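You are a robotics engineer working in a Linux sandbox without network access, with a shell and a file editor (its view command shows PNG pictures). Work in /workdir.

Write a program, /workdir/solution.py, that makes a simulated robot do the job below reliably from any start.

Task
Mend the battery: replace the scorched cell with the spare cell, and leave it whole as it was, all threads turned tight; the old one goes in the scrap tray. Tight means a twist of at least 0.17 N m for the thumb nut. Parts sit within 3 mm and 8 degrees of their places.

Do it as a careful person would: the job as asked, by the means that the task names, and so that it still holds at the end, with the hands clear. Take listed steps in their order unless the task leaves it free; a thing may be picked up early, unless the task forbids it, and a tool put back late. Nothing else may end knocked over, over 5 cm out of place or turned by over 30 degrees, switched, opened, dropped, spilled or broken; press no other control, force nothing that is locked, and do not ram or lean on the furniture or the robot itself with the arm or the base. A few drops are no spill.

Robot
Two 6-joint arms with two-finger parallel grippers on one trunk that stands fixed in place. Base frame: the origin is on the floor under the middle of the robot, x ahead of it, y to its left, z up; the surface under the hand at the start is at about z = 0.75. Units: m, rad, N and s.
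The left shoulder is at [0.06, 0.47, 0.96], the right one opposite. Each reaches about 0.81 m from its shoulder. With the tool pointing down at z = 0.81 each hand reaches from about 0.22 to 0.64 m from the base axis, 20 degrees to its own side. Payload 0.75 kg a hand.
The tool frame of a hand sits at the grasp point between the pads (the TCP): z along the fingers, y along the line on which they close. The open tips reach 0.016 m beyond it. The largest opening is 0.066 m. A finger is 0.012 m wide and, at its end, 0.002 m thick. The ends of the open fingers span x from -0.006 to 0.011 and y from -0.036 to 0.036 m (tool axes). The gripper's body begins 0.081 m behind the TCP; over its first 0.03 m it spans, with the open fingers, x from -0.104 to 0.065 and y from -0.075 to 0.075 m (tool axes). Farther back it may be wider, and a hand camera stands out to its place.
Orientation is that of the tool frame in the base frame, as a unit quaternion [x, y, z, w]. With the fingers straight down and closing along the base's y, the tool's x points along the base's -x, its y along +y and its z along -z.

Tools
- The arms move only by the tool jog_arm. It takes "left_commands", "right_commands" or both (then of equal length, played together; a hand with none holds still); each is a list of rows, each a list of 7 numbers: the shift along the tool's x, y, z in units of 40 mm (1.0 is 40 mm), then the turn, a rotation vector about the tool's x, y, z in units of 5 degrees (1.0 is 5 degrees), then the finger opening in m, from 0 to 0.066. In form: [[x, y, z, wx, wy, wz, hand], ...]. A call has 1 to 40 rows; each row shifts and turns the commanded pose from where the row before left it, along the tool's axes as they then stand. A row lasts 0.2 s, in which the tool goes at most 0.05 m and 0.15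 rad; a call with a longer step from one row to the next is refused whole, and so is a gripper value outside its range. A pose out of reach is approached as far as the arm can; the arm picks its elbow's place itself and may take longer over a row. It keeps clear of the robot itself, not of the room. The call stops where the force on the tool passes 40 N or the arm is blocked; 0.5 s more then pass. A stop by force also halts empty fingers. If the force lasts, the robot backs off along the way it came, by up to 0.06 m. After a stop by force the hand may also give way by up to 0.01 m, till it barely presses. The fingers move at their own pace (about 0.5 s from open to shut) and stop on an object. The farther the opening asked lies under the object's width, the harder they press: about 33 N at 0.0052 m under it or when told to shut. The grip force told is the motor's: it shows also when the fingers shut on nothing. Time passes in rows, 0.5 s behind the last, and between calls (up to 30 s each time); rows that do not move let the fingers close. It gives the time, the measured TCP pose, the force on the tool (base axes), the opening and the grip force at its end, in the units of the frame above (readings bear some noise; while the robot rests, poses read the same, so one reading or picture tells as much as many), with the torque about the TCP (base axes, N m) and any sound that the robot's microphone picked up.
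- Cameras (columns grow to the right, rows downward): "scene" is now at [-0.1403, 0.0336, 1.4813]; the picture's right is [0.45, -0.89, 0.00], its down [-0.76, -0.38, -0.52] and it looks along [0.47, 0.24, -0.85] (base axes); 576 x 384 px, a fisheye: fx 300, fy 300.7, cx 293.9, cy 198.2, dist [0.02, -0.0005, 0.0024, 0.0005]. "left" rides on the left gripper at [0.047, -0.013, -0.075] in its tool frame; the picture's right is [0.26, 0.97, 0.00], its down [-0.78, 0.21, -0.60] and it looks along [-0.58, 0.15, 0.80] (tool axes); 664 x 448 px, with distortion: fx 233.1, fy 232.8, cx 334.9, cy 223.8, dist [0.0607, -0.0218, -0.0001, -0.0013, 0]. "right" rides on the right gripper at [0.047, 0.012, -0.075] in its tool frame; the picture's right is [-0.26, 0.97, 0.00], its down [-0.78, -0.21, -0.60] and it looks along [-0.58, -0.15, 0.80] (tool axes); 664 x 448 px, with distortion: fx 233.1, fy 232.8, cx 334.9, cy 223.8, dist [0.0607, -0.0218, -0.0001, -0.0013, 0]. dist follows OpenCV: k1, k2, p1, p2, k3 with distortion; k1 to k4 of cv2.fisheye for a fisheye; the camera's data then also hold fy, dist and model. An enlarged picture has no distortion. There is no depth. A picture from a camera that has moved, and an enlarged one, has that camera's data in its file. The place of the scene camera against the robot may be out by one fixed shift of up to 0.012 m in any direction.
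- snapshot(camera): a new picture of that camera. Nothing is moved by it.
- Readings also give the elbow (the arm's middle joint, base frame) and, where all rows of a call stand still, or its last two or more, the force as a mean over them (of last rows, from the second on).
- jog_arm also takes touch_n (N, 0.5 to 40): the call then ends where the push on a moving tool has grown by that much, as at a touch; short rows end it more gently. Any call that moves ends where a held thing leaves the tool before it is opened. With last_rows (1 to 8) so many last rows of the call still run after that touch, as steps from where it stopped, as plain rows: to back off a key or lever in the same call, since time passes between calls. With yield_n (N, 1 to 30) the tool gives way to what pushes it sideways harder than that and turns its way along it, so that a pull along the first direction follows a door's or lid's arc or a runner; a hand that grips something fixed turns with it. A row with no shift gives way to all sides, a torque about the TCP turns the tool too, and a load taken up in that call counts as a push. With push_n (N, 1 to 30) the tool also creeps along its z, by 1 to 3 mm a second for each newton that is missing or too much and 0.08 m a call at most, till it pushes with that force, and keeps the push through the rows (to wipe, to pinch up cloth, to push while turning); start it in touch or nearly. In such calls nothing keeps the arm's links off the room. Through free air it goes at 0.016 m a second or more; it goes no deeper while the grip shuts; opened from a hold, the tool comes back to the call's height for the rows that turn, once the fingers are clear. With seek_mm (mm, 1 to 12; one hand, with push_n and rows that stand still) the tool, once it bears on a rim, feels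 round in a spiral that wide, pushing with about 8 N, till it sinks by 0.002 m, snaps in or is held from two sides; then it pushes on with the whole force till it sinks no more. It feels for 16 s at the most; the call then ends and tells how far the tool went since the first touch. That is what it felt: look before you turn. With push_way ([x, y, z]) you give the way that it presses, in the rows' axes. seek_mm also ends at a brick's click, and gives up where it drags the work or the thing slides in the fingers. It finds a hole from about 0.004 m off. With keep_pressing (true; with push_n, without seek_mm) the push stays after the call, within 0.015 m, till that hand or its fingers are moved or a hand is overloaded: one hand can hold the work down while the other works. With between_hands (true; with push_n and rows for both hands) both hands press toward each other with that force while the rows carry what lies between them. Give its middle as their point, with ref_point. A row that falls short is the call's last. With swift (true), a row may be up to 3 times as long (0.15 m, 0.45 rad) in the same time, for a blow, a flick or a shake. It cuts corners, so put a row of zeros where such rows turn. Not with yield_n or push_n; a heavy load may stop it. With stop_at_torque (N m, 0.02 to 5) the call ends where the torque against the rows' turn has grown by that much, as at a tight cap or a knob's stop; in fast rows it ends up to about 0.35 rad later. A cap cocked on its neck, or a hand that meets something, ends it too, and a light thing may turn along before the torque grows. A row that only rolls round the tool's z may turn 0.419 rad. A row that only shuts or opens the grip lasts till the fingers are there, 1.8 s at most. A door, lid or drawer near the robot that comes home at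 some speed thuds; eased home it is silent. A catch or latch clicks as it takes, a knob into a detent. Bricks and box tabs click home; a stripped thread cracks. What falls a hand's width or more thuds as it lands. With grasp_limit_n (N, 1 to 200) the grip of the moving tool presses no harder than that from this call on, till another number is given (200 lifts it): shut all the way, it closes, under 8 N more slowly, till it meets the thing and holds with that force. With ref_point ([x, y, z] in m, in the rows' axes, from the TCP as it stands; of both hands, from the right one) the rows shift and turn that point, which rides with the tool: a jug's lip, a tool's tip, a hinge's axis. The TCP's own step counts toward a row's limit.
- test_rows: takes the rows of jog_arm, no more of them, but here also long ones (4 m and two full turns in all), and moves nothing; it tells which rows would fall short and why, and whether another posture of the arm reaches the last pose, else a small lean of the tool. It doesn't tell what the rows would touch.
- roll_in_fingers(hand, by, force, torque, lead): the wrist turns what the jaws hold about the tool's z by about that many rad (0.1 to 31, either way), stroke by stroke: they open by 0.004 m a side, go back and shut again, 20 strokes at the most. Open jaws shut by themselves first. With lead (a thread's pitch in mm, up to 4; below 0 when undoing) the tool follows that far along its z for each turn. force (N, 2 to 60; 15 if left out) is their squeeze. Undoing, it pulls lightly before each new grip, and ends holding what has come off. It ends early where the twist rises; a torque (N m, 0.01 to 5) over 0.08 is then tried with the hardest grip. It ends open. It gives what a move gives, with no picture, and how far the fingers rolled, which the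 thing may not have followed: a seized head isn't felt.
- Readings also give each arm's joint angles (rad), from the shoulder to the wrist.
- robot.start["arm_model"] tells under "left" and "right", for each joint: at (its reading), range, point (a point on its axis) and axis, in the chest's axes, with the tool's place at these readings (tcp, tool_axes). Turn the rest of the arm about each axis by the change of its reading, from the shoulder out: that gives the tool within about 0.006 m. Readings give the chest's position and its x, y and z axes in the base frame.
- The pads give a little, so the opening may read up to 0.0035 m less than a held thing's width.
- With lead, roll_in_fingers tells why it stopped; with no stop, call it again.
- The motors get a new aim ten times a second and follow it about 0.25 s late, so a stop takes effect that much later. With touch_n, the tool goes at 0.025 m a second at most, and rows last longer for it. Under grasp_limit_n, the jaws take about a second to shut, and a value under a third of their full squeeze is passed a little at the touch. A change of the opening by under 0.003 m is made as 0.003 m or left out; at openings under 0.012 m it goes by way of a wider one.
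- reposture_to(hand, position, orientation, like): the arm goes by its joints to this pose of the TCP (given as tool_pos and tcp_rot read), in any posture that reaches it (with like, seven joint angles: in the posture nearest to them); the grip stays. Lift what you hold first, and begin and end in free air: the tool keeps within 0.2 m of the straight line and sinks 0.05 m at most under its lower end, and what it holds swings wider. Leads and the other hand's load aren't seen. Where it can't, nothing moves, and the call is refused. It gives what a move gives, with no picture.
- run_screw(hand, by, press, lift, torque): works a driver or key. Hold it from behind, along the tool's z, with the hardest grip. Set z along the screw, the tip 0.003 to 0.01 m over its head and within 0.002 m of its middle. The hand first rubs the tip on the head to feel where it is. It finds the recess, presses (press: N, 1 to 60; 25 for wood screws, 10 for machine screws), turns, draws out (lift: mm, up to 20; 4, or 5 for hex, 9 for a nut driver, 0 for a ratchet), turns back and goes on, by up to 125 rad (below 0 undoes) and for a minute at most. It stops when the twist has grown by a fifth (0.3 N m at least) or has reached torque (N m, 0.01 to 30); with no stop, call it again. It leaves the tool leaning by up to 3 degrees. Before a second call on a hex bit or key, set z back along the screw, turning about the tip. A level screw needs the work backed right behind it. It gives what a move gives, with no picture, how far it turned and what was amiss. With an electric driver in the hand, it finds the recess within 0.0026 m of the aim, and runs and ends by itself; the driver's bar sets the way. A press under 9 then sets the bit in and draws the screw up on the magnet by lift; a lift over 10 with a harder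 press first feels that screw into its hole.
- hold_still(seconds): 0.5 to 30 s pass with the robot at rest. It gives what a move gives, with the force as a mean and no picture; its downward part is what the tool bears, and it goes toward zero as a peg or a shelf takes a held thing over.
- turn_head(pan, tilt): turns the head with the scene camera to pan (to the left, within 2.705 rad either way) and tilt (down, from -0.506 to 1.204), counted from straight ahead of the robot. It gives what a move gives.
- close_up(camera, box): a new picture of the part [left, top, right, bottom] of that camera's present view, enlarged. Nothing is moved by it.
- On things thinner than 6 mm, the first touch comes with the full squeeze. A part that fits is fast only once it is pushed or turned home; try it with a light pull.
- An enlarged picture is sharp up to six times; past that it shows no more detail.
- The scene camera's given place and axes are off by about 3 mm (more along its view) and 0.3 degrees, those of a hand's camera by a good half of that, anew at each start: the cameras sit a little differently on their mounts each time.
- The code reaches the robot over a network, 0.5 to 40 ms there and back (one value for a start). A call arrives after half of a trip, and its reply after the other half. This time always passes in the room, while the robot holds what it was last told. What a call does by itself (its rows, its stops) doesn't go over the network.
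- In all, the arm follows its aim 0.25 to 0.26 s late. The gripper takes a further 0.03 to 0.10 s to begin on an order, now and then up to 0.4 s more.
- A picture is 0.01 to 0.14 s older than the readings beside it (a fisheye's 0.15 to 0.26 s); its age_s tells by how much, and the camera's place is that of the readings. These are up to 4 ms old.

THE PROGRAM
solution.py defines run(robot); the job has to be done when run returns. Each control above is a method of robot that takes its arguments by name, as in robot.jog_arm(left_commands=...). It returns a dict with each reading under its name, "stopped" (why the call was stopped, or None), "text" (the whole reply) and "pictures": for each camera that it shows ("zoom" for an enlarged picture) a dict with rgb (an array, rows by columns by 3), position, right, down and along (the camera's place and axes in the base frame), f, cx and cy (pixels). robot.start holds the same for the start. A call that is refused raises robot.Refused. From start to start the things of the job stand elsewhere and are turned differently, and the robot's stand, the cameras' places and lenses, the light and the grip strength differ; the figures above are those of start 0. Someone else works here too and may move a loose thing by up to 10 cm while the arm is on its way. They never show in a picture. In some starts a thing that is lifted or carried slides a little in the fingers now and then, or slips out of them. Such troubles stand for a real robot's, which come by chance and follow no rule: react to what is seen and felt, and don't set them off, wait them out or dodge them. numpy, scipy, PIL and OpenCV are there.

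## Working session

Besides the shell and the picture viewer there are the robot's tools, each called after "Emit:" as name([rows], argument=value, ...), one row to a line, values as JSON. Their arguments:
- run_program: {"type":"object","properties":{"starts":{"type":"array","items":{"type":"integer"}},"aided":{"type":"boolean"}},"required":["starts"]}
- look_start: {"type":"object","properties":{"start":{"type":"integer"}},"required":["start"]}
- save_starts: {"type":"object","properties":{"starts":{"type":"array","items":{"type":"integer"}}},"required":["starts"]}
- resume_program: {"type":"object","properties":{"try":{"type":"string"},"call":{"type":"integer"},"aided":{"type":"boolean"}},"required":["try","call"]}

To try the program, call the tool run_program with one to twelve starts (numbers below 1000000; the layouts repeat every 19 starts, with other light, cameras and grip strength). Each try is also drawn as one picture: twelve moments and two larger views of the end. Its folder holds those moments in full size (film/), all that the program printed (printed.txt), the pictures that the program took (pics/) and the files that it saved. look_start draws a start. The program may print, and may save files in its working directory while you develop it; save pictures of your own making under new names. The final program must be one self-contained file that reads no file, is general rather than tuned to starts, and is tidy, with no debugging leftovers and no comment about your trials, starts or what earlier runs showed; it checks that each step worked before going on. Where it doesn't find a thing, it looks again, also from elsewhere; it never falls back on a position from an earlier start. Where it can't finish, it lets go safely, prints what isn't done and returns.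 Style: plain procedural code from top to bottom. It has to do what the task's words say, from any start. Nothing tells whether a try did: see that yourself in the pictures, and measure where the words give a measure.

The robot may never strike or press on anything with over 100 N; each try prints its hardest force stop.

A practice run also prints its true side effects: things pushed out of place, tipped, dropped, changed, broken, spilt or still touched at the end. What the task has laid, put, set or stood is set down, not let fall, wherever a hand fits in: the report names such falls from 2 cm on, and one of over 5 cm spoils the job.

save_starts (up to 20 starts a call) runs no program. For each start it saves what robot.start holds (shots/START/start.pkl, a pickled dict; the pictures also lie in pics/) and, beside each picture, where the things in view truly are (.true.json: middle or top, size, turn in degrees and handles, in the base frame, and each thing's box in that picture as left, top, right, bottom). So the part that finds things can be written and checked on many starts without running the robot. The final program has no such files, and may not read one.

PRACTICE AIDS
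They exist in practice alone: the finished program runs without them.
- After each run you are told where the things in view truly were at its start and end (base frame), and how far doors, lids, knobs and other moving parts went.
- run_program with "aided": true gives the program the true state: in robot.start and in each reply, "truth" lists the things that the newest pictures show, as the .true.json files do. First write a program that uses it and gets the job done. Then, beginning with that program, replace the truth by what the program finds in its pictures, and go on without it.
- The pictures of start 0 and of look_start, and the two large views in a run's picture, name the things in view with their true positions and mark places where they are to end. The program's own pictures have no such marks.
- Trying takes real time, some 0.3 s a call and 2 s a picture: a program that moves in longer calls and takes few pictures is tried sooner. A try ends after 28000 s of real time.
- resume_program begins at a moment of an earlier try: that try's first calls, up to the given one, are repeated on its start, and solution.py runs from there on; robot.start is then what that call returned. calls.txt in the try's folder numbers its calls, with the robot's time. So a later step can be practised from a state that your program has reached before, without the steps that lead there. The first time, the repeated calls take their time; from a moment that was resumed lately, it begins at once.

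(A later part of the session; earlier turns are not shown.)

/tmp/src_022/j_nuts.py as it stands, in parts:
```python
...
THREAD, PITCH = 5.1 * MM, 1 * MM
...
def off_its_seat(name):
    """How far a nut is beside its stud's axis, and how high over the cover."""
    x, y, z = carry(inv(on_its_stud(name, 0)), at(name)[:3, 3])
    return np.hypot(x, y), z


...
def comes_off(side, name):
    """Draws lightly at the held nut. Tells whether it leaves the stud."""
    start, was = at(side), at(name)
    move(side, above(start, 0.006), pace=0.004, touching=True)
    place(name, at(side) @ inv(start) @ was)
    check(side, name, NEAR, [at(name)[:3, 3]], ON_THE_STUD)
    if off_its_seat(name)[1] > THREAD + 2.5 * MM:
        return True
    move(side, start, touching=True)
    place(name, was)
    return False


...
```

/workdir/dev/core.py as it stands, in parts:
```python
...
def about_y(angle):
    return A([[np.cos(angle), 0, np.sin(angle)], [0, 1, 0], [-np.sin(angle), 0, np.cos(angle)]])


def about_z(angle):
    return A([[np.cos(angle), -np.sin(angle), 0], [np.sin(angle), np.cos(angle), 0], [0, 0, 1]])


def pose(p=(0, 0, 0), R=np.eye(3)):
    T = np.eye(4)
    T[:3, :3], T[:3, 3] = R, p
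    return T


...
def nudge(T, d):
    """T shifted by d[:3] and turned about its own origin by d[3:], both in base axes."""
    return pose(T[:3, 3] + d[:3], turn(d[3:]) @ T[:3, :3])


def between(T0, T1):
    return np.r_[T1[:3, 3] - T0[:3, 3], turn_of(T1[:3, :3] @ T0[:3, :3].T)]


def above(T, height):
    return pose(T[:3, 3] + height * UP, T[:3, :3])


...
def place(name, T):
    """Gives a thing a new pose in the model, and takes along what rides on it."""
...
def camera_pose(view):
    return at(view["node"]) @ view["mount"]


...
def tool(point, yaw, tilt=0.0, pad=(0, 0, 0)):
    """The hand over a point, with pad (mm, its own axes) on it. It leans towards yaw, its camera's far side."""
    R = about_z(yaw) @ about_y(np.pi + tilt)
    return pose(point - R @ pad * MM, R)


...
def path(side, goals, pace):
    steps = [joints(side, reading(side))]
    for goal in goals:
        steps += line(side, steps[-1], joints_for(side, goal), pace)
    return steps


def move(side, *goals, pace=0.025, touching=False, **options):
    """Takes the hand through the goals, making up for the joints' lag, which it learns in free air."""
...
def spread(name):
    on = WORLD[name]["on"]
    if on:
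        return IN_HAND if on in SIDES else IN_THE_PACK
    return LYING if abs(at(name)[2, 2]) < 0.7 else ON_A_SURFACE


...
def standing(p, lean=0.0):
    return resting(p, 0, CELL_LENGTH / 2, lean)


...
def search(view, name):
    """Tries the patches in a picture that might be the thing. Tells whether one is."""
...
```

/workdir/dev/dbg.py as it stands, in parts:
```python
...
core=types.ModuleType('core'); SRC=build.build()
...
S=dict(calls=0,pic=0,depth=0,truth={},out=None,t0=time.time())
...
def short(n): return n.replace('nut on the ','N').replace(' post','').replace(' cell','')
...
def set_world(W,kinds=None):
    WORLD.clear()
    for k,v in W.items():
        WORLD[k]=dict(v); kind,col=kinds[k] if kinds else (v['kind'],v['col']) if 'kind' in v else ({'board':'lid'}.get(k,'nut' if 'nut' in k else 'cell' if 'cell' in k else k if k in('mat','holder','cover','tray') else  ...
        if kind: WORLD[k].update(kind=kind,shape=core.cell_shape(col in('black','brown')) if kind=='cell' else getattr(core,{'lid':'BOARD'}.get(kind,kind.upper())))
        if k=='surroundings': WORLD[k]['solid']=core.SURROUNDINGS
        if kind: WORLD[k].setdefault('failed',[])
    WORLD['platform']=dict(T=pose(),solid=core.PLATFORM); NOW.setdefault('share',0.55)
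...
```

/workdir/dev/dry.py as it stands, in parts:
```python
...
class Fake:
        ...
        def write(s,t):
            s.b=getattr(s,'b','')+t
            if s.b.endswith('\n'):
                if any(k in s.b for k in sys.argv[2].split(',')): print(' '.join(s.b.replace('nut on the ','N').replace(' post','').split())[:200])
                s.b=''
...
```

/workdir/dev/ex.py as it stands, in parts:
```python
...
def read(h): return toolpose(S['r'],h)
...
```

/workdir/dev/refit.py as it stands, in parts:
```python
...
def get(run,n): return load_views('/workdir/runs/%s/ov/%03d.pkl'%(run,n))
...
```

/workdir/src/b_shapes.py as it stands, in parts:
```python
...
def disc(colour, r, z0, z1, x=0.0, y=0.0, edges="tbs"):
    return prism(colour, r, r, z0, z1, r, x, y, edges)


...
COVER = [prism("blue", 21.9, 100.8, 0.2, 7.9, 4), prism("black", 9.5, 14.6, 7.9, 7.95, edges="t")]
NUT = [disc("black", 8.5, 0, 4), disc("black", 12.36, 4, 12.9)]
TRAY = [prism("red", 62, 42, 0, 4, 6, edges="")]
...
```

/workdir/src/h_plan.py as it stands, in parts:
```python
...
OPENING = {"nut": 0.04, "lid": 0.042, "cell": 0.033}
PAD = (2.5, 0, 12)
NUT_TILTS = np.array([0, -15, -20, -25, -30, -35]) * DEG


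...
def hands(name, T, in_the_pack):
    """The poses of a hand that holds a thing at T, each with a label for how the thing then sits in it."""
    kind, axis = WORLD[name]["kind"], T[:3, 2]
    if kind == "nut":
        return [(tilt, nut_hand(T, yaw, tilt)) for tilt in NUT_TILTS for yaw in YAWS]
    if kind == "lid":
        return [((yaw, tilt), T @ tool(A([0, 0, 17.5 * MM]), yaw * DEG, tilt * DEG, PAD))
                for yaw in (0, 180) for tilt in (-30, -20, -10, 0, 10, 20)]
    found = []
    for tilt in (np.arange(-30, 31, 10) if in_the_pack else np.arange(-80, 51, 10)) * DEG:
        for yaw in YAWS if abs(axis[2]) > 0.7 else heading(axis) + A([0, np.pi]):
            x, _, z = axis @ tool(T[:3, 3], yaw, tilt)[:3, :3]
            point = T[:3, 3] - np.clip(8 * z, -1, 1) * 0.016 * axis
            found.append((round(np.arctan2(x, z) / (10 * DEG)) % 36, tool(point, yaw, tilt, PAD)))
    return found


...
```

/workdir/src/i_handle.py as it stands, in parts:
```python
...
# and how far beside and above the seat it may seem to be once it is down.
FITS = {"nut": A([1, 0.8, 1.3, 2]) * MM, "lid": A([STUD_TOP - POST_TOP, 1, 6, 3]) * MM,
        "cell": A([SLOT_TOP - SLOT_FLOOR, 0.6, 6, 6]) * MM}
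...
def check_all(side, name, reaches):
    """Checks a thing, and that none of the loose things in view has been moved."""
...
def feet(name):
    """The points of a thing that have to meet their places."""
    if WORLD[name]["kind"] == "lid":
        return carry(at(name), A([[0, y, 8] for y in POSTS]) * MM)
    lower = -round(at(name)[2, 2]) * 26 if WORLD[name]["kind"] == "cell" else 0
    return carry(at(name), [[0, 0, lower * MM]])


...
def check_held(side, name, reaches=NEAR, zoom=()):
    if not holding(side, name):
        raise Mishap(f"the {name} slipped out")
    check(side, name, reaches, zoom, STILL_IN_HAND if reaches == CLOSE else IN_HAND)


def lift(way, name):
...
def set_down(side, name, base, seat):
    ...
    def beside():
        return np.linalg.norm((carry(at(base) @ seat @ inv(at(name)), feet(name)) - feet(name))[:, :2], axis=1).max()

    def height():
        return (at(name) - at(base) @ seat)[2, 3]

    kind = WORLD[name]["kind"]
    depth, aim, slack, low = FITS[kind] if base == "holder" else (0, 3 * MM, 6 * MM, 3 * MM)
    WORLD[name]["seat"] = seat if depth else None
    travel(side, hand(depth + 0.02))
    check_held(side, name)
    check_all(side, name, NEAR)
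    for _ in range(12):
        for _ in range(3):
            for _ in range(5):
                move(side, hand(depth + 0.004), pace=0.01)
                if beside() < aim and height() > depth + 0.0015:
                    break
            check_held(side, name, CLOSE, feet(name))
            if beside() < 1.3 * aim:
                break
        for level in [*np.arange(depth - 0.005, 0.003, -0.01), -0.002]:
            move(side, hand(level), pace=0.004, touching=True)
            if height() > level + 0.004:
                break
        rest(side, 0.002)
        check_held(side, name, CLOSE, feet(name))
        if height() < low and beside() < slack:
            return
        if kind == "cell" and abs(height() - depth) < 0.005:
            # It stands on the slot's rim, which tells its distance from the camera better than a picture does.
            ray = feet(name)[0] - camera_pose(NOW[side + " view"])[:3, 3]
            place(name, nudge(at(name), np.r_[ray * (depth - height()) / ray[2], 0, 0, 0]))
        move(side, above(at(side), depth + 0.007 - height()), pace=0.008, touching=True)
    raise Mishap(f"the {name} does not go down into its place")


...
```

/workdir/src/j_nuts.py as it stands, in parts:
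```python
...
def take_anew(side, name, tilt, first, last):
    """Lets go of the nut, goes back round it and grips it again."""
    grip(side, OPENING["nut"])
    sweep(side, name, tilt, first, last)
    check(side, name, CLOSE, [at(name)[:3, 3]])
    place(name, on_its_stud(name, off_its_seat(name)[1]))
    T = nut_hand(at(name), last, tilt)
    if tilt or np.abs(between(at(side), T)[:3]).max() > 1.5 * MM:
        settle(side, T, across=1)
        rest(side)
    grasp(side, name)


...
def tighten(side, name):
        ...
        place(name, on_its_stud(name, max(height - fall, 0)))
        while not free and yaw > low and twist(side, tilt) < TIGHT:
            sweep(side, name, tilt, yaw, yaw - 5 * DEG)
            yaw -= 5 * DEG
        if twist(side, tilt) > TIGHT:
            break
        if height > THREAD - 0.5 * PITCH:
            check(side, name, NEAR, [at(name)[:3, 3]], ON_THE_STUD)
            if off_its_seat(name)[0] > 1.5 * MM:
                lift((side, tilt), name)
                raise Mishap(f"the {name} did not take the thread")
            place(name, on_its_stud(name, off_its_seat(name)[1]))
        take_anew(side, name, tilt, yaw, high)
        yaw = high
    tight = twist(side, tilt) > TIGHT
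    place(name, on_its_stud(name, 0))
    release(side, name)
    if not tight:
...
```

```bash
cd /workdir && cat dev/dbg.py dev/sol_job.py dev/build.py dev/lg.sh dev/t10.py; ls dev runs
```

```text
"""Development wrapper: logging, overlays, truth comparison, checkpoints."""
import os, sys, pickle, time, traceback
import numpy as np, cv2
sys.path.insert(0,'/workdir/dev')
import build, types
core=types.ModuleType('core'); SRC=build.build()
open('core_used.py','w').write(SRC) if 'runs' in os.getcwd() else None
exec(compile(SRC,'core_used.py','exec'),core.__dict__)
globals().update({k:v for k,v in core.__dict__.items() if not k.startswith('__')})
np.set_printoptions(precision=1,suppress=True,linewidth=220)
U=np.repeat([MM,DEG],3)
S=dict(calls=0,pic=0,depth=0,truth={},out=None,t0=time.time())
def log(*a):
    if S['out'] is None: S['out']=open('out.txt','a')
    print('%4d %6.1f'%(S['calls'],NOW.get('time',0))+'  '*S['depth'],*a,file=S['out'],flush=True)
class Spy:
    def __init__(s,r): s.r=r; s.start=r.start; s.Refused=r.Refused
    def __getattr__(s,n):
        f=getattr(s.r,n)
        def g(**k):
            r=f(**k); S['calls']+=1
            for t in r.get('truth') or []: S['truth'][t['name']+('' if t['name'] not in('thumb nut','lithium cell') else str(round(t['centre'][1],2)))]=t
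            if r.get('truth'): S['last_truth']=r['truth']
            if 'seek_mm' in k: log('SEEK',r['text'][:420].replace('\n',' / '))
            if r.get('stopped'): log('STOPPED',n,r['stopped'])
            snd=[l for l in r['text'].split('\n') if 'sound' in l.lower() or 'heard' in l.lower()]
            if snd: log('SOUND',snd)
            return r
        return g
def overlay(view,scale=1):
    im=cv2.resize(np.clip(view['rgb'],0,255).astype(np.uint8),None,fx=scale,fy=scale,interpolation=cv2.INTER_CUBIC)
    if 'lines' not in view: return im
    l=view['lines']; u=l['u']+(l['miss']*l['grain'])[:,None]*l['n']
    for p,f,m in zip(u,l['found'],l['miss']):
        c=(0,255,0) if f and abs(m)<2 else (255,160,0) if f else (255,0,255)
        cv2.circle(im,tuple(np.round(((p+0.5)*scale-0.5)*16).astype(int).tolist()),12,c,-1,cv2.LINE_AA,4)
    return im
def poses(): return {k:dict({j:x for j,x in v.items() if j not in('shape','T')},T=v['T'].copy(),on=v.get('on'),kind=v.get('kind'),col=v['shape'][0]['colour'] if v.get('shape') else None) for k,v in WORLD.items()}
def keep(views,tag=''):
    os.makedirs('ov',exist_ok=True); n=S['pic']; S['pic']+=1
    for i,v in enumerate(views):
        cv2.imwrite('ov/%03d_%d.jpg'%(n,i),overlay(v)[...,::-1],[cv2.IMWRITE_JPEG_QUALITY,88])
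    vs=[dict({k:x for k,x in v.items() if k not in('lines','free')},rgb=cv2.imencode('.png',np.clip(v['rgb']+0.5,0,255).astype(np.uint8))[1]) for v in views]
    pickle.dump(dict(views=vs,world=poses(),before=S.get('before'),tag=tag,now={k:v for k,v in NOW.items() if k.startswith(('left_','right_'))},truth=S.get('last_truth')),open('ov/%03d.pkl'%n,'wb'))
    return n
def wrap(name,before=None,after=None):
    f=getattr(core,name)
    def g(*a,**k):
        ctx=before(*a,**k) if before else None
        S['depth']+=1
        try: r=f(*a,**k)
        finally: S['depth']-=1
        if after: after(r,ctx,*a,**k)
        return r
    setattr(core,name,g); globals()[name]=g
def desc(T):
    z=T[:3,2]; return '(%.1f %.1f %.1f | z-axis az %.0f pol %.1f, x az %.1f)'%(*(T[:3,3]/MM),heading(z)/DEG,np.arccos(np.clip(z[2],-1,1))/DEG,heading(T[:3,0])/DEG)
def hdesc(side,T):
    return '(%.1f %.1f %.1f yaw %.0f lean %.0f q %s)'%(*(T[:3,3]/MM),heading(np.cross(T[:3,1],UP))/DEG,np.arcsin(np.clip(T[2,0],-1,1))/DEG,np.round(joints_for(side,T)/DEG).astype(int))
def short(n): return n.replace('nut on the ','N').replace(' post','').replace(' cell','')
def fit_after(r,ctx,views,*a,**k):
    S['views']=views
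    if len(a)>2 and len(a[2])>1: S.setdefault('tried',[]).append(np.sum(list(r.values()),0))
wrap('fit',None,fit_after)
def look_before(side,*a,**k):
    S['before']=poses(); return S['before']
def rel(W,n): return inv(W[W[n]['on']]['T'])@W[n]['T'] if W[n]['on'] else W[n]['T']
def look_after(r,ctx,side,free=None,*a,**k):
    n=keep(S['views'],side); W=poses()
    D={m:between(rel(ctx,m),rel(W,m))/U for m in things()}
    ch=' '.join('%s%s'%(short(m),np.round(d,1)) for m,d in D.items() if np.abs(d).max()>0.5)
    log('look#%d'%n,side,'d',np.round(between(ctx[side]['T'],at(side))/U,1),ch,'|',' '.join('%s %d/%d'%(short(m),*c) for m,c in r.items() if c[1]>3))
wrap('look',look_before,look_after)
def bg_after(r,ctx,views,name,*a,**k):
    c=core.fit(views,riders(name),{name:[1e-3]*6},(3,)) if r else {}
    log('guess#%d'%keep(views,name),name,r,desc(at(name)),' '.join('%s %d/%d'%(short(m),*x) for m,x in c.items()),'TRIED',*['%d/%d'%tuple(x) for x in ctx])
def bg_before(*a,**k): S['tried']=[]; return S['tried']
wrap('best_guess',bg_before,bg_after)
def state(side):
    return 'F %s Tz %.2f gap %.1f'%(A(NOW[side+'_contact_force']),A(NOW[side+'_wrist_torque'])@reading(side)[:3,2],NOW[side+'_finger_gap']/MM)
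wrap('move',None,lambda r,c,side,*g,**k: log('move',side,len(g),'miss',between(g[-1],at(side))/U,state(side),k or ''))
wrap('travel',lambda side,g:log('travel',side,hdesc(side,g)))
wrap('grip',None,lambda r,c,side,gap: log('grip',side,gap,state(side)))
wrap('plan',lambda *a:time.process_time(),lambda r,c,name,goals: log('PLAN',name,len(goals),r[0][0],'from',hdesc(r[0][0],at(name)@r[1]),'to',r[2],hdesc(r[0][0],at(r[2])@r[3]@r[1]),r[4],'cpu %.1f'%(time.process_time()-c)))
def checkpoint(tag):
    st=dict(world=poses(),kinds={k:(v.get('kind'),v['shape'][0]['colour'] if v.get('shape') else None) for k,v in WORLD.items()},arms=ARMS,calls=S['calls'],
            now={k:v for k,v in NOW.items() if k not in('robot','pictures','text','truth')})
    pickle.dump(st,open('cp_%s.pkl'%tag,'wb')); log('CHECKPOINT',tag,'calls',S['calls'])
def restore(path,robot=None):
    st=pickle.load(open(path,'rb')); ARMS.update(st['arms']); NOW.update(st['now']); S['calls']=st['calls']
    set_world(st['world'],st['kinds'])
    if robot: NOW['robot']=robot; note(robot.start)
def set_world(W,kinds=None):
    WORLD.clear()
    for k,v in W.items():
        WORLD[k]=dict(v); kind,col=kinds[k] if kinds else (v['kind'],v['col']) if 'kind' in v else ({'board':'lid'}.get(k,'nut' if 'nut' in k else 'cell' if 'cell' in k else k if k in('mat','holder','cover','tray') else None),'green')
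        if kind: WORLD[k].update(kind=kind,shape=core.cell_shape(col in('black','brown')) if kind=='cell' else getattr(core,{'lid':'BOARD'}.get(kind,kind.upper())))
        if k=='surroundings': WORLD[k]['solid']=core.SURROUNDINGS
        if kind: WORLD[k].setdefault('failed',[])
    WORLD['platform']=dict(T=pose(),solid=core.PLATFORM); NOW.setdefault('share',0.55)
def load_views(path):
    d=pickle.load(open(path,'rb'))
    for v in d['views']:
        v.setdefault('close',d['tag'] in SIDES); v['rgb']=cv2.imdecode(v['rgb'],1).astype(np.float32)
        if v['node']!='scene': v['free']=beside_fingers(v,d['now'][v['node']+'_finger_gap'])
    return d
def guarded(f,robot):
    try: f(Spy(robot))
    except BaseException as e:
        log(traceback.format_exc()); print('EXC',repr(e)[:300])
    log('END real %.0f cpu %.0f'%(time.time()-S['t0'],time.process_time()))

def residuals(views,acc):
    """mean outward miss in mm per owner, piece, edge class"""
    first={}; n=0
    for name in things(): first[name]=n; n+=len(WORLD[name]['shape'])
    for v in views:
        l=v['lines']; eye=camera_pose(v)[:3,3]
        for i in np.flatnonzero(l['found']):
            name=l['owner'][i]; k=l['own'][i]-first[name]; pc=WORLD[name]['shape'][k]; p=l['local'][i]; R=at(name)[:3,:3]
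            X=carry(at(name),p); sc=np.linalg.norm(project(v,X+1e-4*l['across'][i])-project(v,X))/1e-4
            ac=l['across'][i]@R; d=p-pc['middle']; sg=np.sign(ac@d)
            m=-sg*l['miss'][i]*l['grain'][i]/sc/MM
            cls='s' if abs((l['along'][i]@R)[2])>0.5 else 't' if d[2]>0 else 'b'
            if pc['r']<pc['half'][:2].max()-1e-6 and cls!='s': j=np.argmax(np.abs(d[:2])-pc['half'][:2]); cls+='xy'[j]+('+' if d[j]>0 else '-')
            acc.setdefault((WORLD[name]['kind'],k,cls,COLOURS[l['before'][i] if sg>0 else l['after'][i]]+'/'+COLOURS[l['after'][i] if sg>0 else l['before'][i]]),[]).append((m,sg*ac[2],sc*MM))
def show_residuals(acc,kinds=None,least=8):
    for k in sorted(acc):
        a=A(acc[k])
        if len(a)>=least and (not kinds or k[0] in kinds): print(*k,'n',len(a),'out %.2f iqr %.2f zshare %.2f px/mm %.1f'%(np.median(a[:,0]),np.subtract(*np.percentile(a[:,0],[75,25])),a[:,1].mean(),a[:,2].mean()))
wrap('sweep',None,lambda r,c,side,name,tilt,a,b,*x,**k: log('sweep %.0f %.0f -> %.0f'%(tilt/DEG,a/DEG,b/DEG),'miss',between(core.nut_hand(at(name),b,tilt),at(side))/U,state(side),'h %.1f'%(core.off_its_seat(name)[1]/MM),'pack',desc(at('holder')),k or ''))
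wrap('turning_room',None,lambda r,c,name,T: log('ROOM',name,r[0],A(r[1:])/DEG))
for _n in ('reach','lift','set_down','release','unscrew','tighten','comes_off'): wrap(_n,lambda *a,_n=_n,**k: log(_n.upper(),*[x for x in a if isinstance(x,str)]))
def _persist(f):
    def g(step,args):
        log('STEP',step.__name__,*args); r=f(step,args); checkpoint(step.__name__+''.join('_'+short(a) for a in args)); return r
    return g
core.persist=_persist(core.persist)
core.print=lambda *a:(log('PRINT',*a),print(*a))
wrap('recover',lambda:log('RECOVER'))
def resume(robot,path,first):
    restore(path,None); NOW['robot']=robot
    for h in SIDES: ARMS[h].setdefault('offsets',np.zeros(6)); ARMS[h].setdefault('seen',{})
    NOW.setdefault('home',at('holder')); note(robot.start)
    core.begin=lambda r:None; core.find_all=lambda:None
    core.STEPS[:]=core.STEPS[first:]
def _count_recover():
    S['recovers']=S.get('recovers',0)+1
    if S['recovers']>S.get('max_recover',99): raise SystemExit('too many recoveries')
wrap('recover',_count_recover)
wrap('find_all',None,lambda r,c: checkpoint('found'))
import sys; sys.path.insert(0,'/workdir/dev')
from dbg import *
def job(robot):
    S['max_recover']=8
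    core.run(robot)
def run(robot): guarded(job,robot)
import glob
def build():
    return ''.join(open(f).read() for f in sorted(glob.glob('/workdir/src/*.py'))).rstrip()+'\n'
if __name__=='__main__':
    open('/workdir/dev/core.py','w').write(build())
#!/bin/bash
# lg.sh run [width]
sed -e 's/nut on the /N/g; s/ post//g; s/  */ /g; s/^ //; s/\[ /[/g; s/ \]/]/g; s/| z-axis az [-0-9]* pol/pol/g' /workdir/runs/$1/out.txt | cut -c1-${2:-250}
import sys; sys.path.insert(0,'/workdir/dev')
from refit import *
d=get('026_start38',3); set_world(d['world']); V=d['views']; name='spare cell'
place(name,standing(A([0.317,0.109]))); 
print(core.fit(V,[name],{name:ON_A_SURFACE},FAR),desc(at(name)))
im=overlay(V[0],2)
m=colour_maps(V[0]['rgb']); cls=cv2.resize(np.uint8(255*np.dstack([m[...,COLOURS.index('red')],m[...,COLOURS.index('green')],m[...,COLOURS.index('teal')]])),None,fx=2,fy=2)
ims=[im,cls]+[cv2.imread('/workdir/runs/026_start38/ov/%03d_0.jpg'%n)[...,::-1] for n in (5,7,8,11)]
lib.montage(ims,3,'/workdir/pics/m.png',size=(660,520))
dev:
__pycache__
arm.py
build.py
cellrel.py
core.py
crop.py
dbg.py
dims.py
dry.py
errfit.py
ex.py
fing.py
fr.py
lg.sh
lib.py
nutrel.py
ov.py
probe1.py
q.py
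refit.py
rel.py
res.py
scan.py
sol_find.py
sol_job.py
t1.py
t10.py
t2.py
t3.py
t4.py
t5.py
t6.py
t7.py
t8.py
t9.py
vis.py

runs:
002_start1
003_start1
004_start1
005_start1
005_start3
006_start1
007_start1
008_start1
009_start1
010_start1
010_start3
010_start5
011_start1
011_start3
012_start1
012_start2
012_start3
012_start4
013_start0
013_start13
013_start17
013_start9
014_start1
014_start12
014_start6
014_start7
015_start1
015_start10
015_start17
016_start1
016_start10
016_start14
016_start17
016_start4
016_start8
017_start1
017_start17
018_start17
019_start14
020_start14
021_start14
022_start19
022_start21
022_start22
022_start24
022_start25
022_start26
022_start27
022_start28
022_start31
022_start32
022_start34
022_start37
023_start28
024_start28
025_start28
026_start38
026_start39
026_start41
026_start42
026_start44
026_start45
026_start47
026_start48
026_start49
026_start50
026_start53
026_start55
```

```bash
cd /workdir && cp -r src /tmp/src_026 && python - <<'E'
import re
def sub(f,a,b):
    s=open('src/'+f).read(); assert s.count(a)==1,(f,a,s.count(a)); open('src/'+f,'w').write(s.replace(a,b))
sub('b_shapes.py','disc("black", 12.36, 4, 12.9)','disc("black", 12.33, 4, 12.75)')
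sub('i_handle.py','''    check_held(side, name)
    check_all(side, name, NEAR)
''','''    check_all(side, name, NEAR)
    check_held(side, name, zoom=feet(name))
''')
sub('i_handle.py','''        if height() < low and beside() < slack:
            return
        if kind == "cell" and abs(height() - depth) < 0.005:
            # It stands on the slot's rim, which tells its distance from the camera better than a picture does.
            ray = feet(name)[0] - camera_pose(NOW[side + " view"])[:3, 3]
            place(name, nudge(at(name), np.r_[ray * (depth - height()) / ray[2], 0, 0, 0]))
        move(side, above(at(side), depth + 0.007 - height()), pace=0.008, touching=True)
''','''        if depth and kind != "lid" and abs(height() - depth) < 0.005:
            # It stands on the slot's rim or on the stud, which tells its distance better than a picture does.
            ray = feet(name)[0] - camera_pose(NOW[side + " view"])[:3, 3]
            place(name, nudge(at(name), np.r_[ray * (depth - height()) / ray[2], 0, 0, 0]))
        if height() < low and beside() < slack or depth and kind == "nut" and not comes_off(side, name):
            return
        move(side, above(at(side), depth + 0.007 - height()), pace=0.008, touching=True)
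''')
sub('i_handle.py','"nut": A([1, 0.8, 1.3, 2]) * MM','"nut": A([0.3, 0.8, 1.2, 2]) * MM')
sub('j_nuts.py','''            if off_its_seat(name)[0] > 1.5 * MM:
                lift(''','''            if off_its_seat(name)[0] > 1.5 * MM and comes_off(side, name):
                lift(''')
sub('j_nuts.py','''    if tilt or np.abs(between(at(side), T)[:3]).max() > 1.5 * MM:''','''    if tilt or np.any(np.abs(between(at(side), T)) > np.repeat([1.5 * MM, 3 * DEG], 3)):''')
sub('h_plan.py','''            found.append((round(np.arctan2(x, z) / (10 * DEG)) % 36, tool(point, yaw, tilt, PAD)))
''','''            if abs(A([x, z]) @ LINE_OF_SIGHT) < np.cos(15 * DEG):
                found.append((round(np.arctan2(x, z) / (10 * DEG)) % 36, tool(point, yaw, tilt, PAD)))
''')
sub('h_plan.py','''PAD = (2.5, 0, 12)
''','''PAD = (2.5, 0, 12)
LINE_OF_SIGHT = (-0.455, 0.89)  # x and z from a hand's camera to its pads; a cell held that way hides its own foot
''')
E
cat dev/dry.py dev/refit.py; ls runs/026_start38 runs/026_start41 | head -50; grep -n "guess#" runs/026_start38/out.txt | cut -c1-220 | head -30
```

```text
# dry run of the job's logic from a 'found' checkpoint: ideal arms, no pictures
import sys; sys.path.insert(0,'/workdir/dev')
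from dbg import *
import dbg
class Fake:
    def __init__(s):
        s.T={h:reading(h) for h in SIDES}; s.gap={h:OPEN for h in SIDES}; s.t=0; s.turn={}
    def reply(s,stopped=None,tq=0):
        r=dict(stopped=stopped,time=s.t,text='')
        for h in SIDES:
            r.update({h+'_tool_pos':s.T[h][:3,3].copy(),h+'_tcp_rot':Rotation.from_matrix(s.T[h][:3,:3]).as_quat(),h+'_finger_gap':s.gap[h],h+'_contact_force':np.zeros(3),h+'_wrist_torque':-tq*s.T[h][:3,2]})
        return r
    def near(s,h): return min((n for n in things() if WORLD[n]['kind'] in WIDTH),key=lambda n:np.linalg.norm(at(n)[:3,3]-at(h)[:3,3]))
    def jog_arm(s,left_commands=None,right_commands=None,stop_at_torque=None,**k):
        h='left' if left_commands else 'right'; tq=0; s.t+=0.5
        for r in left_commands or right_commands:
            r=A(r); assert np.linalg.norm(r[:3])*0.04<0.0501 and (np.linalg.norm(r[3:6])*5*DEG<0.1501 or abs(r[3])+abs(r[4])==0),r
            T0=s.T[h]; s.T[h]=T0@pose(r[:3]*0.04,turn(r[3:6]*5*DEG)); s.t+=0.2
            n=s.near(h); s.gap[h]=r[6] or WIDTH[WORLD[n]['kind']]-0.001
            if r[6]==0 and n in NUTS and WORLD[n]['on']=='holder':
                s.turn[n]=min(s.turn.get(n,0)+between(T0,s.T[h])[5],5.1*2*np.pi); tq=max(0,-s.turn[n]/DEG*0.011)
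                if stop_at_torque and tq>stop_at_torque: return s.reply('torque',tq)
        return s.reply(None,tq)
def dry(path,job,quiet=True):
    restore(path); dbg.keep=lambda *a:0
    for h in SIDES:
        ARMS[h].update(aim=reading(h),error=np.zeros(6),bias=np.zeros(6),offsets=np.zeros(6),seen={})
    fake=Fake(); NOW['robot']=Spy.__new__(Spy); NOW['robot'].r=fake; core.lag=lambda *a:0; core.note(fake.reply())
    core.look=lambda side,*a,**k:{n:(100,100) for n in things()}
    def ov():
        for side in SIDES: core.park(side)
    core.overview=ov; core.survey=ov; NOW.setdefault('home',at('holder'))
    def fs(): ov(); WORLD['scorched cell']=dict(WORLD.pop(CELLS[2]),shape=core.cell_shape(True)); NOW['slot']=2
    core.find_scorched=fs
    job(); return fake.t
if __name__=='__main__':
    class F:
        def write(s,t):
            s.b=getattr(s,'b','')+t
            if s.b.endswith('\n'):
                if any(k in s.b for k in sys.argv[2].split(',')): print(' '.join(s.b.replace('nut on the ','N').replace(' post','').split())[:200])
                s.b=''
        def flush(s): pass
    dbg.S['out']=F()
    def job():
        core.keep_room_for_the_lid()
        for n in NUTS: core.take_off(n)
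        core.take_off_the_lid()
        core.find_scorched(); core.scrap_the_old_cell(); core.put_in_the_spare()
        core.put_on_the_lid()
        for n in reversed(NUTS): core.put_on(n)
    print('time',dry(sys.argv[1],job),'calls',S['calls'],'cpu',time.process_time())
# refit.py run n ... : redo the fit of saved looks (from the pose before the look), print tallies, write overlay montage
import sys; sys.path.insert(0,'/workdir/dev')
from dbg import *
import dbg, lib
dbg.S['out']=sys.stdout
def refit(d,reaches=NEAR,start='before',kick=None):
    set_world(d[start]); side=d['tag']
    if kick: kick()
    V=d['views']
    roots=[family(n)[-1] for n in edge_points(V[0],things())['owner']]
    fr={side:HAND_SPREAD,**{n:spread(n) for n in things() if n!='mat' and roots.count(n)>40}}
    for m in load(side): fr[m]=spread(m)
    t=core.fit(V[:1],things(),fr,reaches)
    if len(V)>1: t=core.fit(V,things(),fr,(6,3,3))
    return t
def get(run,n): return load_views('/workdir/runs/%s/ov/%03d.pkl'%(run,n))
if __name__=='__main__':
    run=sys.argv[1]; ims=[]; L=[]
    for a in sys.argv[2:]:
        r=run
        if ':' in a: r,a=a.split(':')
        d=get(r,int(a)); t=refit(d); side=d['tag']
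        print(r,a,' '.join('%s %d/%d'%(short(m),*c) for m,c in t.items() if c[1]>3),*[desc(inv(at(side))@at(m)) for m in load(side)])
        for v in d['views']: ims.append(overlay(v)); L.append(r[4:]+' '+a)
    lib.montage(ims,3,'/workdir/pics/m.png',size=(660,445),labels=L)
runs/026_start38:
calls.txt
core_used.py
cp_take_hands_clear.pkl
film
film.png
out.txt
ov
pics
printed.txt
solution.py

runs/026_start41:
calls.txt
core_used.py
cp_find_scorched.pkl
cp_found.pkl
cp_keep_room_for_the_lid.pkl
cp_put_in_the_spare.pkl
cp_put_on_Nblack.pkl
cp_put_on_the_lid.pkl
cp_scrap_the_old_cell.pkl
cp_take_off_Nblack.pkl
cp_take_off_Nred.pkl
cp_take_off_the_lid.pkl
film
film.png
out.txt
ov
pics
printed.txt
solution.py
3:   4    7.6   guess#0 mat True (387.5 -76.4 756.0 | z-axis az -160 pol 0.0, x az -0.1) mat 242/349 TRIED 214/351 243/349
4:   6    7.6   guess#1 holder True (401.2 -107.0 756.0 | z-axis az -168 pol 0.0, x az -0.2) holder 545/604 first 4/9 second 6/9 third 0/9 fourth 7/8 board 5/32 cover 63/81 Nred 20/43 Nblack 61/61 TRIED 713/856
5:   6    7.6   guess#2 tray True (329.6 252.9 750.0 | z-axis az -133 pol 0.0, x az 90.8) tray 46/46 TRIED 46/46
6:   7    7.6   guess#3 spare cell False (0.0 0.0 9000.0 | z-axis az -72 pol 0.0, x az 0.0)  TRIED 76/161 39/123 29/139 19/167
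7:  10    7.6   guess#4 spare cell False (0.0 0.0 9000.0 | z-axis az -177 pol 0.0, x az -0.0)  TRIED 77/161 38/122 29/140 19/165
11:  13   13.3   guess#6 spare cell False (0.0 0.0 9000.0 | z-axis az -61 pol 0.0, x az 0.0)  TRIED 0/0 0/0 0/0 0/0
20:  19   26.8   guess#9 spare cell False (0.0 0.0 9000.0 | z-axis az -66 pol 0.0, x az -0.0)  TRIED 6/155 19/146 29/158 26/106
21:  20   26.8   guess#10 spare cell False (0.0 0.0 9000.0 | z-axis az -136 pol 0.0, x az -0.0)  TRIED 1/155 1/142 7/151 6/157
25:  23   31.4   guess#12 spare cell False (0.0 0.0 9000.0 | z-axis az 73 pol 0.0, x az -0.0)  TRIED 5/156 17/144 28/160 23/112
```

```bash
cd /workdir && python - <<'E'
def sub(f,a,b):
    s=open('src/'+f).read(); assert s.count(a)==1,(f,a,s.count(a)); open('src/'+f,'w').write(s.replace(a,b))
sub('j_nuts.py','''    if off_its_seat(name)[1] > THREAD + 2.5 * MM:
        return True
''','''    if off_its_seat(name)[1] > THREAD + 2.5 * MM:
        place(name, at(side) @ inv(start) @ was)
        return True
''')
E
cat > dev/t11.py <<'E'
import sys,glob,re; sys.path.insert(0,'/workdir/dev')
from refit import *
dbg.S['out']=open('/dev/null','w')
rng=np.random.default_rng(0)
for run in sorted(glob.glob('/workdir/runs/02[26]_*')):
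    r=run.split('/')[-1]
    for l in open(run+'/out.txt'):
        m=re.search(r'guess#(\d+) (spare cell|nut on the \w+ post) (True|False)',l)
        if not m: continue
        d=get(r,int(m[1])); set_world(d['world']); V=d['views']; name=m[2]
        if m[3]=='False':
            if r=='026_start38' and int(m[1])==3: place(name,standing(A([0.317,0.109])))
            else: continue
        if WORLD[name]['on']: continue
        T=at(name); out=[]
        for k in range(5):
            if k==0: G=T
            elif k==1: G=T@pose(R=about_y(np.pi))
            else: G=nudge(T,np.r_[about_z(rng.uniform(0,7))[:,0]*0.035,0,0,0])
            place(name,G)
            a=core.fit(V,[name],{name:spread(name)},NEAR)[name]
            b=core.fit([dict(v,close=True) for v in V],[name],{name:spread(name)},CLOSE)[name]
            out.append('%2d/%2d'%(100*a[0]/max(a[1],1),100*b[0]/max(b[1],1)))
        print(r,m[1],short(name),'lying' if abs(T[2,2])<.5 else 'stand',*out)
E
OMP_NUM_THREADS=1 python dev/t11.py
```

```text
022_start21 3 spare stand 95/100 53/85  0/ 6  0/ 9 20/41
022_start21 124 Nred stand 100/100 40/50  0/ 6  0/ 3  0/10
022_start21 125 Nblack stand 100/100  0/ 0 12/22 11/23 15/25
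022_start22 3 spare stand 95/98 53/82  2/32  0/25  5/40
022_start24 3 spare stand 91/99 52/84  0/15 20/43  0/ 0
022_start24 123 Nred stand 100/100 36/54  2/ 2  0/ 8 11/21
022_start24 124 Nblack stand 100/100 30/48 11/18  1/16 21/39
022_start25 3 spare stand 85/99 63/100  0/ 0  0/ 0  0/ 0
022_start25 69 Nred stand 100/98 38/52  0/ 0 12/20  2/ 4
022_start25 70 Nblack stand 100/100  0/ 0 20/47  0/ 3  0/ 0
022_start25 72 spare stand 78/99 58/100  0/ 0  3/50  0/ 6
022_start25 78 Nred stand 100/98 42/50  0/ 6 11/13  0/ 0
022_start25 79 Nblack stand 100/100  0/ 0  3/18 17/43 17/50
022_start25 81 spare stand 82/99 66/98  6/42  0/ 1  0/31
022_start25 87 Nred stand 100/98 38/50  0/ 1 12/15 13/20
022_start25 88 Nblack stand 100/100  0/ 0 15/46  0/17 11/15
022_start25 90 spare stand 80/98 59/98  0/ 9 12/22  0/ 8
022_start25 96 Nred stand 100/100 44/56  0/11  0/ 0  0/10
022_start25 97 Nblack stand 100/98  0/ 0 11/27 21/39  3/ 6
022_start25 99 spare stand 79/98 61/98  6/25  0/29  0/ 2
022_start25 107 Nred stand 100/100 36/48 13/29  0/ 4  0/ 4
022_start25 108 Nblack stand 100/100  0/ 0 13/18 11/20  0/ 5
022_start25 110 spare stand 79/98 62/98  0/20  0/ 2  6/40
022_start26 3 spare lying 87/96 41/77  0/30  0/10 18/48
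022_start27 3 spare stand 88/98 53/90  0/ 9  0/13  1/19
022_start27 69 Nred stand 98/100 38/54  7/10  0/18  0/ 4
022_start27 70 Nblack stand 100/100 34/48 20/33  0/ 4  0/ 3
022_start27 72 spare stand 88/100 55/88  2/27  0/ 7  4/ 9
022_start27 79 Nred stand 98/98 38/54  7/10  1/ 8  0/ 7
022_start27 80 Nblack stand 100/100 32/46 20/26  0/ 3  0/ 0
022_start27 82 spare stand 87/100 56/88 15/45  0/ 7 14/46
022_start27 89 Nred stand 100/100 44/54  0/ 0  0/ 8  0/ 8
022_start27 90 Nblack stand 100/100 34/50  3/15 19/30 20/42
022_start27 92 spare stand 89/100 55/90  2/18  1/26  0/12
022_start27 99 Nred stand 98/98 42/58  0/ 0  0/ 6  0/ 0
022_start27 100 Nblack stand 100/100 34/44  5/19  1/11 19/27
022_start27 102 spare stand 88/100 56/88 13/45  0/15  0/ 0
022_start27 109 Nred stand 98/100 42/60  0/ 8  0/ 8  0/ 8
022_start27 110 Nblack stand 100/100 36/40  0/11  3/ 3 16/30
022_start27 112 spare stand 90/100 55/87  0/ 4  3/21  0/ 3
022_start28 3 spare lying 89/95 35/76  0/13 18/45  5/26
022_start28 79 Nred stand 100/98  0/ 0  0/ 8  0/ 0  0/ 0
022_start28 80 Nblack stand 100/100 32/52 13/42 11/16  5/49
022_start28 82 spare lying 88/94 31/76  0/ 8  0/ 8  0/23
022_start28 105 Nred stand 100/98  0/ 0  0/ 3  0/11  0/ 7
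022_start28 106 Nblack stand 100/100 30/48  1/16 23/40  0/ 0
022_start28 108 spare lying 90/95 33/73  7/23  0/26  0/21
022_start31 3 spare lying 87/95 43/71  0/ 7  7/31  0/ 9
022_start31 72 Nred stand 100/100 34/42 16/15  0/ 0  0/ 0
022_start31 73 Nblack stand 100/100  0/ 0 20/43  1/10 25/45
022_start31 75 spare lying 85/95 42/70 16/37  8/39  0/27
022_start31 81 Nred stand 100/100 36/42  0/ 0  7/10  0/11
022_start31 82 Nblack stand 100/100  0/ 0 24/40  5/11 13/33
022_start31 84 spare lying 87/95 43/72  9/33  7/44 16/40
022_start31 90 Nred stand 100/100 32/44 15/16  0/ 0 11/13
022_start31 91 Nblack stand 100/100  0/ 0 13/11  0/ 0 17/38
022_start31 93 spare lying 86/96 43/73 15/37  2/ 9 10/38
022_start31 99 Nred stand 100/98 34/44  0/ 0  5/ 9  0/ 0
022_start31 100 Nblack stand 100/100  0/ 0 23/38 18/31  0/ 0
022_start31 102 spare lying 85/96 43/71  8/32  7/31  0/10
022_start31 108 Nred stand 100/100 34/40  0/ 3  0/ 0  0/ 0
022_start31 109 Nblack stand 100/100  0/ 0  0/ 0  0/ 0 12/15
022_start31 111 spare lying 85/94 43/74  8/46 17/35  0/27
022_start32 3 spare stand 87/96 49/82  0/12  0/ 7  0/14
022_start32 96 Nred stand 96/98 40/66 15/24  2/ 2  2/ 5
022_start32 97 Nblack stand 96/96 50/56 11/25 29/36  1/14
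022_start32 123 Nred stand 96/96 42/48  2/ 5  0/13  8/12
022_start32 124 Nblack stand 95/96 42/62  9/14  0/ 0 11/14
022_start32 151 Nred stand 96/95 42/54 12/15  0/ 0  0/ 5
022_start32 152 Nblack stand 93/96 46/52 17/33  3/10  3/ 6
022_start32 179 Nred stand 96/98 38/58  4/27 11/22  0/ 0
022_start32 180 Nblack stand 96/96 34/58  6/25 20/32  5/15
022_start32 207 Nred stand 96/96 38/48  0/ 8 15/31  0/ 0
022_start32 208 Nblack stand 98/100 38/52  3/ 6 17/33  1/17
022_start34 3 spare lying 85/95 40/81  3/26  4/25 13/43
022_start34 67 Nred stand 100/100  0/ 0  0/ 0  3/18  0/ 7
022_start34 68 Nblack stand 100/100 100/100  0/ 0  7/12 11/15
022_start34 70 spare lying 82/95 36/78 12/40  7/11  0/ 0
022_start34 76 Nred stand 100/100  0/ 0 100/100  7/12  0/ 2
022_start34 77 Nblack stand 100/100 100/100  0/16 15/18  0/ 0
022_start34 79 spare lying 82/95 39/77  0/14  4/30  0/13
022_start34 85 Nred stand 100/100  0/ 0  1/ 5  0/ 0  0/14
022_start34 86 Nblack stand 100/100  0/ 0  0/ 1  1/ 8  0/ 3
022_start34 88 spare lying 81/93 39/78  1/20  7/10  0/ 7
022_start34 94 Nred stand 100/100  0/ 0 96/100  0/ 0  1/ 5
022_start34 95 Nblack stand 100/100  0/ 0 13/13 11/42  0/ 0
022_start34 97 spare lying 83/94 36/75  0/18  0/ 8  0/14
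022_start34 103 Nred stand 100/100  0/ 0  7/12  0/ 1  0/ 3
022_start34 104 Nblack stand 100/100 100/92  1/ 6 11/15  0/ 5
022_start34 106 spare lying 83/95 40/79  0/28  7/13 12/42
022_start37 3 spare stand 96/98 55/83  0/21  0/ 4  0/ 6
022_start37 101 Nred stand 100/100 25/33  0/ 0 15/18  8/13
022_start37 102 Nblack stand 100/100  0/ 0 16/40  1/10 17/41
022_start37 104 spare stand 95/99 54/84  0/ 8  0/11  0/15
026_start38 3 spare stand 48/97 31/91  4/24  1/34  1/14
026_start39 3 spare stand 95/99 56/86  0/ 1  0/ 2  3/11
026_start41 3 spare stand 93/95 54/83  0/ 4  2/17  0/12
026_start42 3 spare stand 73/97 48/83  0/ 6  0/25  0/ 8
026_start42 121 Nred stand 100/100 38/62  0/13  0/ 8  0/15
026_start44 3 spare stand 84/97 63/100  0/ 1  0/ 0 15/31
026_start44 101 Nred stand 100/100 32/44  2/ 5  7/12 93/93
026_start44 102 Nblack stand 100/100 32/46  9/13  6/12 16/34
026_start44 113 Nred stand 100/100 32/40  5/18  0/ 0  3/ 6
026_start44 114 Nblack stand 100/100 30/44  1/ 5  0/ 5  0/ 6
026_start44 119 Nred stand 100/100 32/42  0/ 0  0/ 5  8/10
026_start44 120 Nblack stand 100/100 32/44  0/ 0 11/15  8/10
026_start44 126 Nred stand 100/100 34/44  0/19  0/ 6  8/11
026_start44 127 Nblack stand 100/100 32/40  3/15  1/14  0/ 0
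026_start44 135 Nred stand 100/100 34/40  0/ 4  5/13  0/21
026_start44 136 Nblack stand 100/100 32/40  0/ 0  0/ 0  8/ 7
026_start44 143 Nred stand 100/100 32/40 90/90  0/19  0/ 1
026_start44 144 Nblack stand 100/100 34/44  0/ 0  0/ 0  1/16
026_start44 150 Nred stand 100/100 34/48  0/ 0  7/12  0/18
026_start44 151 Nblack stand 100/100 30/40  8/10  0/17 11/15
026_start44 157 Nred stand 100/100 34/44  0/ 0  0/ 0  5/10
026_start44 158 Nblack stand 100/100 32/40  0/ 0  0/ 3  5/ 9
026_start45 3 spare lying 73/96 32/76  9/34 11/33 15/49
026_start47 3 spare lying 87/95 33/71  0/ 0  0/ 8  0/ 6
026_start48 3 spare lying 84/100 42/70 10/12 14/21  9/15
026_start48 150 Nred stand 100/98 32/46  0/ 8 11/25  0/ 9
026_start48 178 Nred stand 100/100 34/46  0/ 0 10/22  1/18
026_start48 209 Nred stand 100/98 36/48  0/ 0  0/15  0/ 8
026_start48 219 Nred stand 100/100 32/50  8/20  0/ 0  0/18
026_start49 3 spare stand 93/98 50/84  3/39  0/16  3/38
026_start50 3 spare lying 87/95 43/73  0/ 3  0/21  0/ 2
026_start53 3 spare lying 90/96 43/77  0/ 0  1/36  0/24
026_start55 3 spare stand 71/99 29/81  0/ 9  1/10  2/21
```

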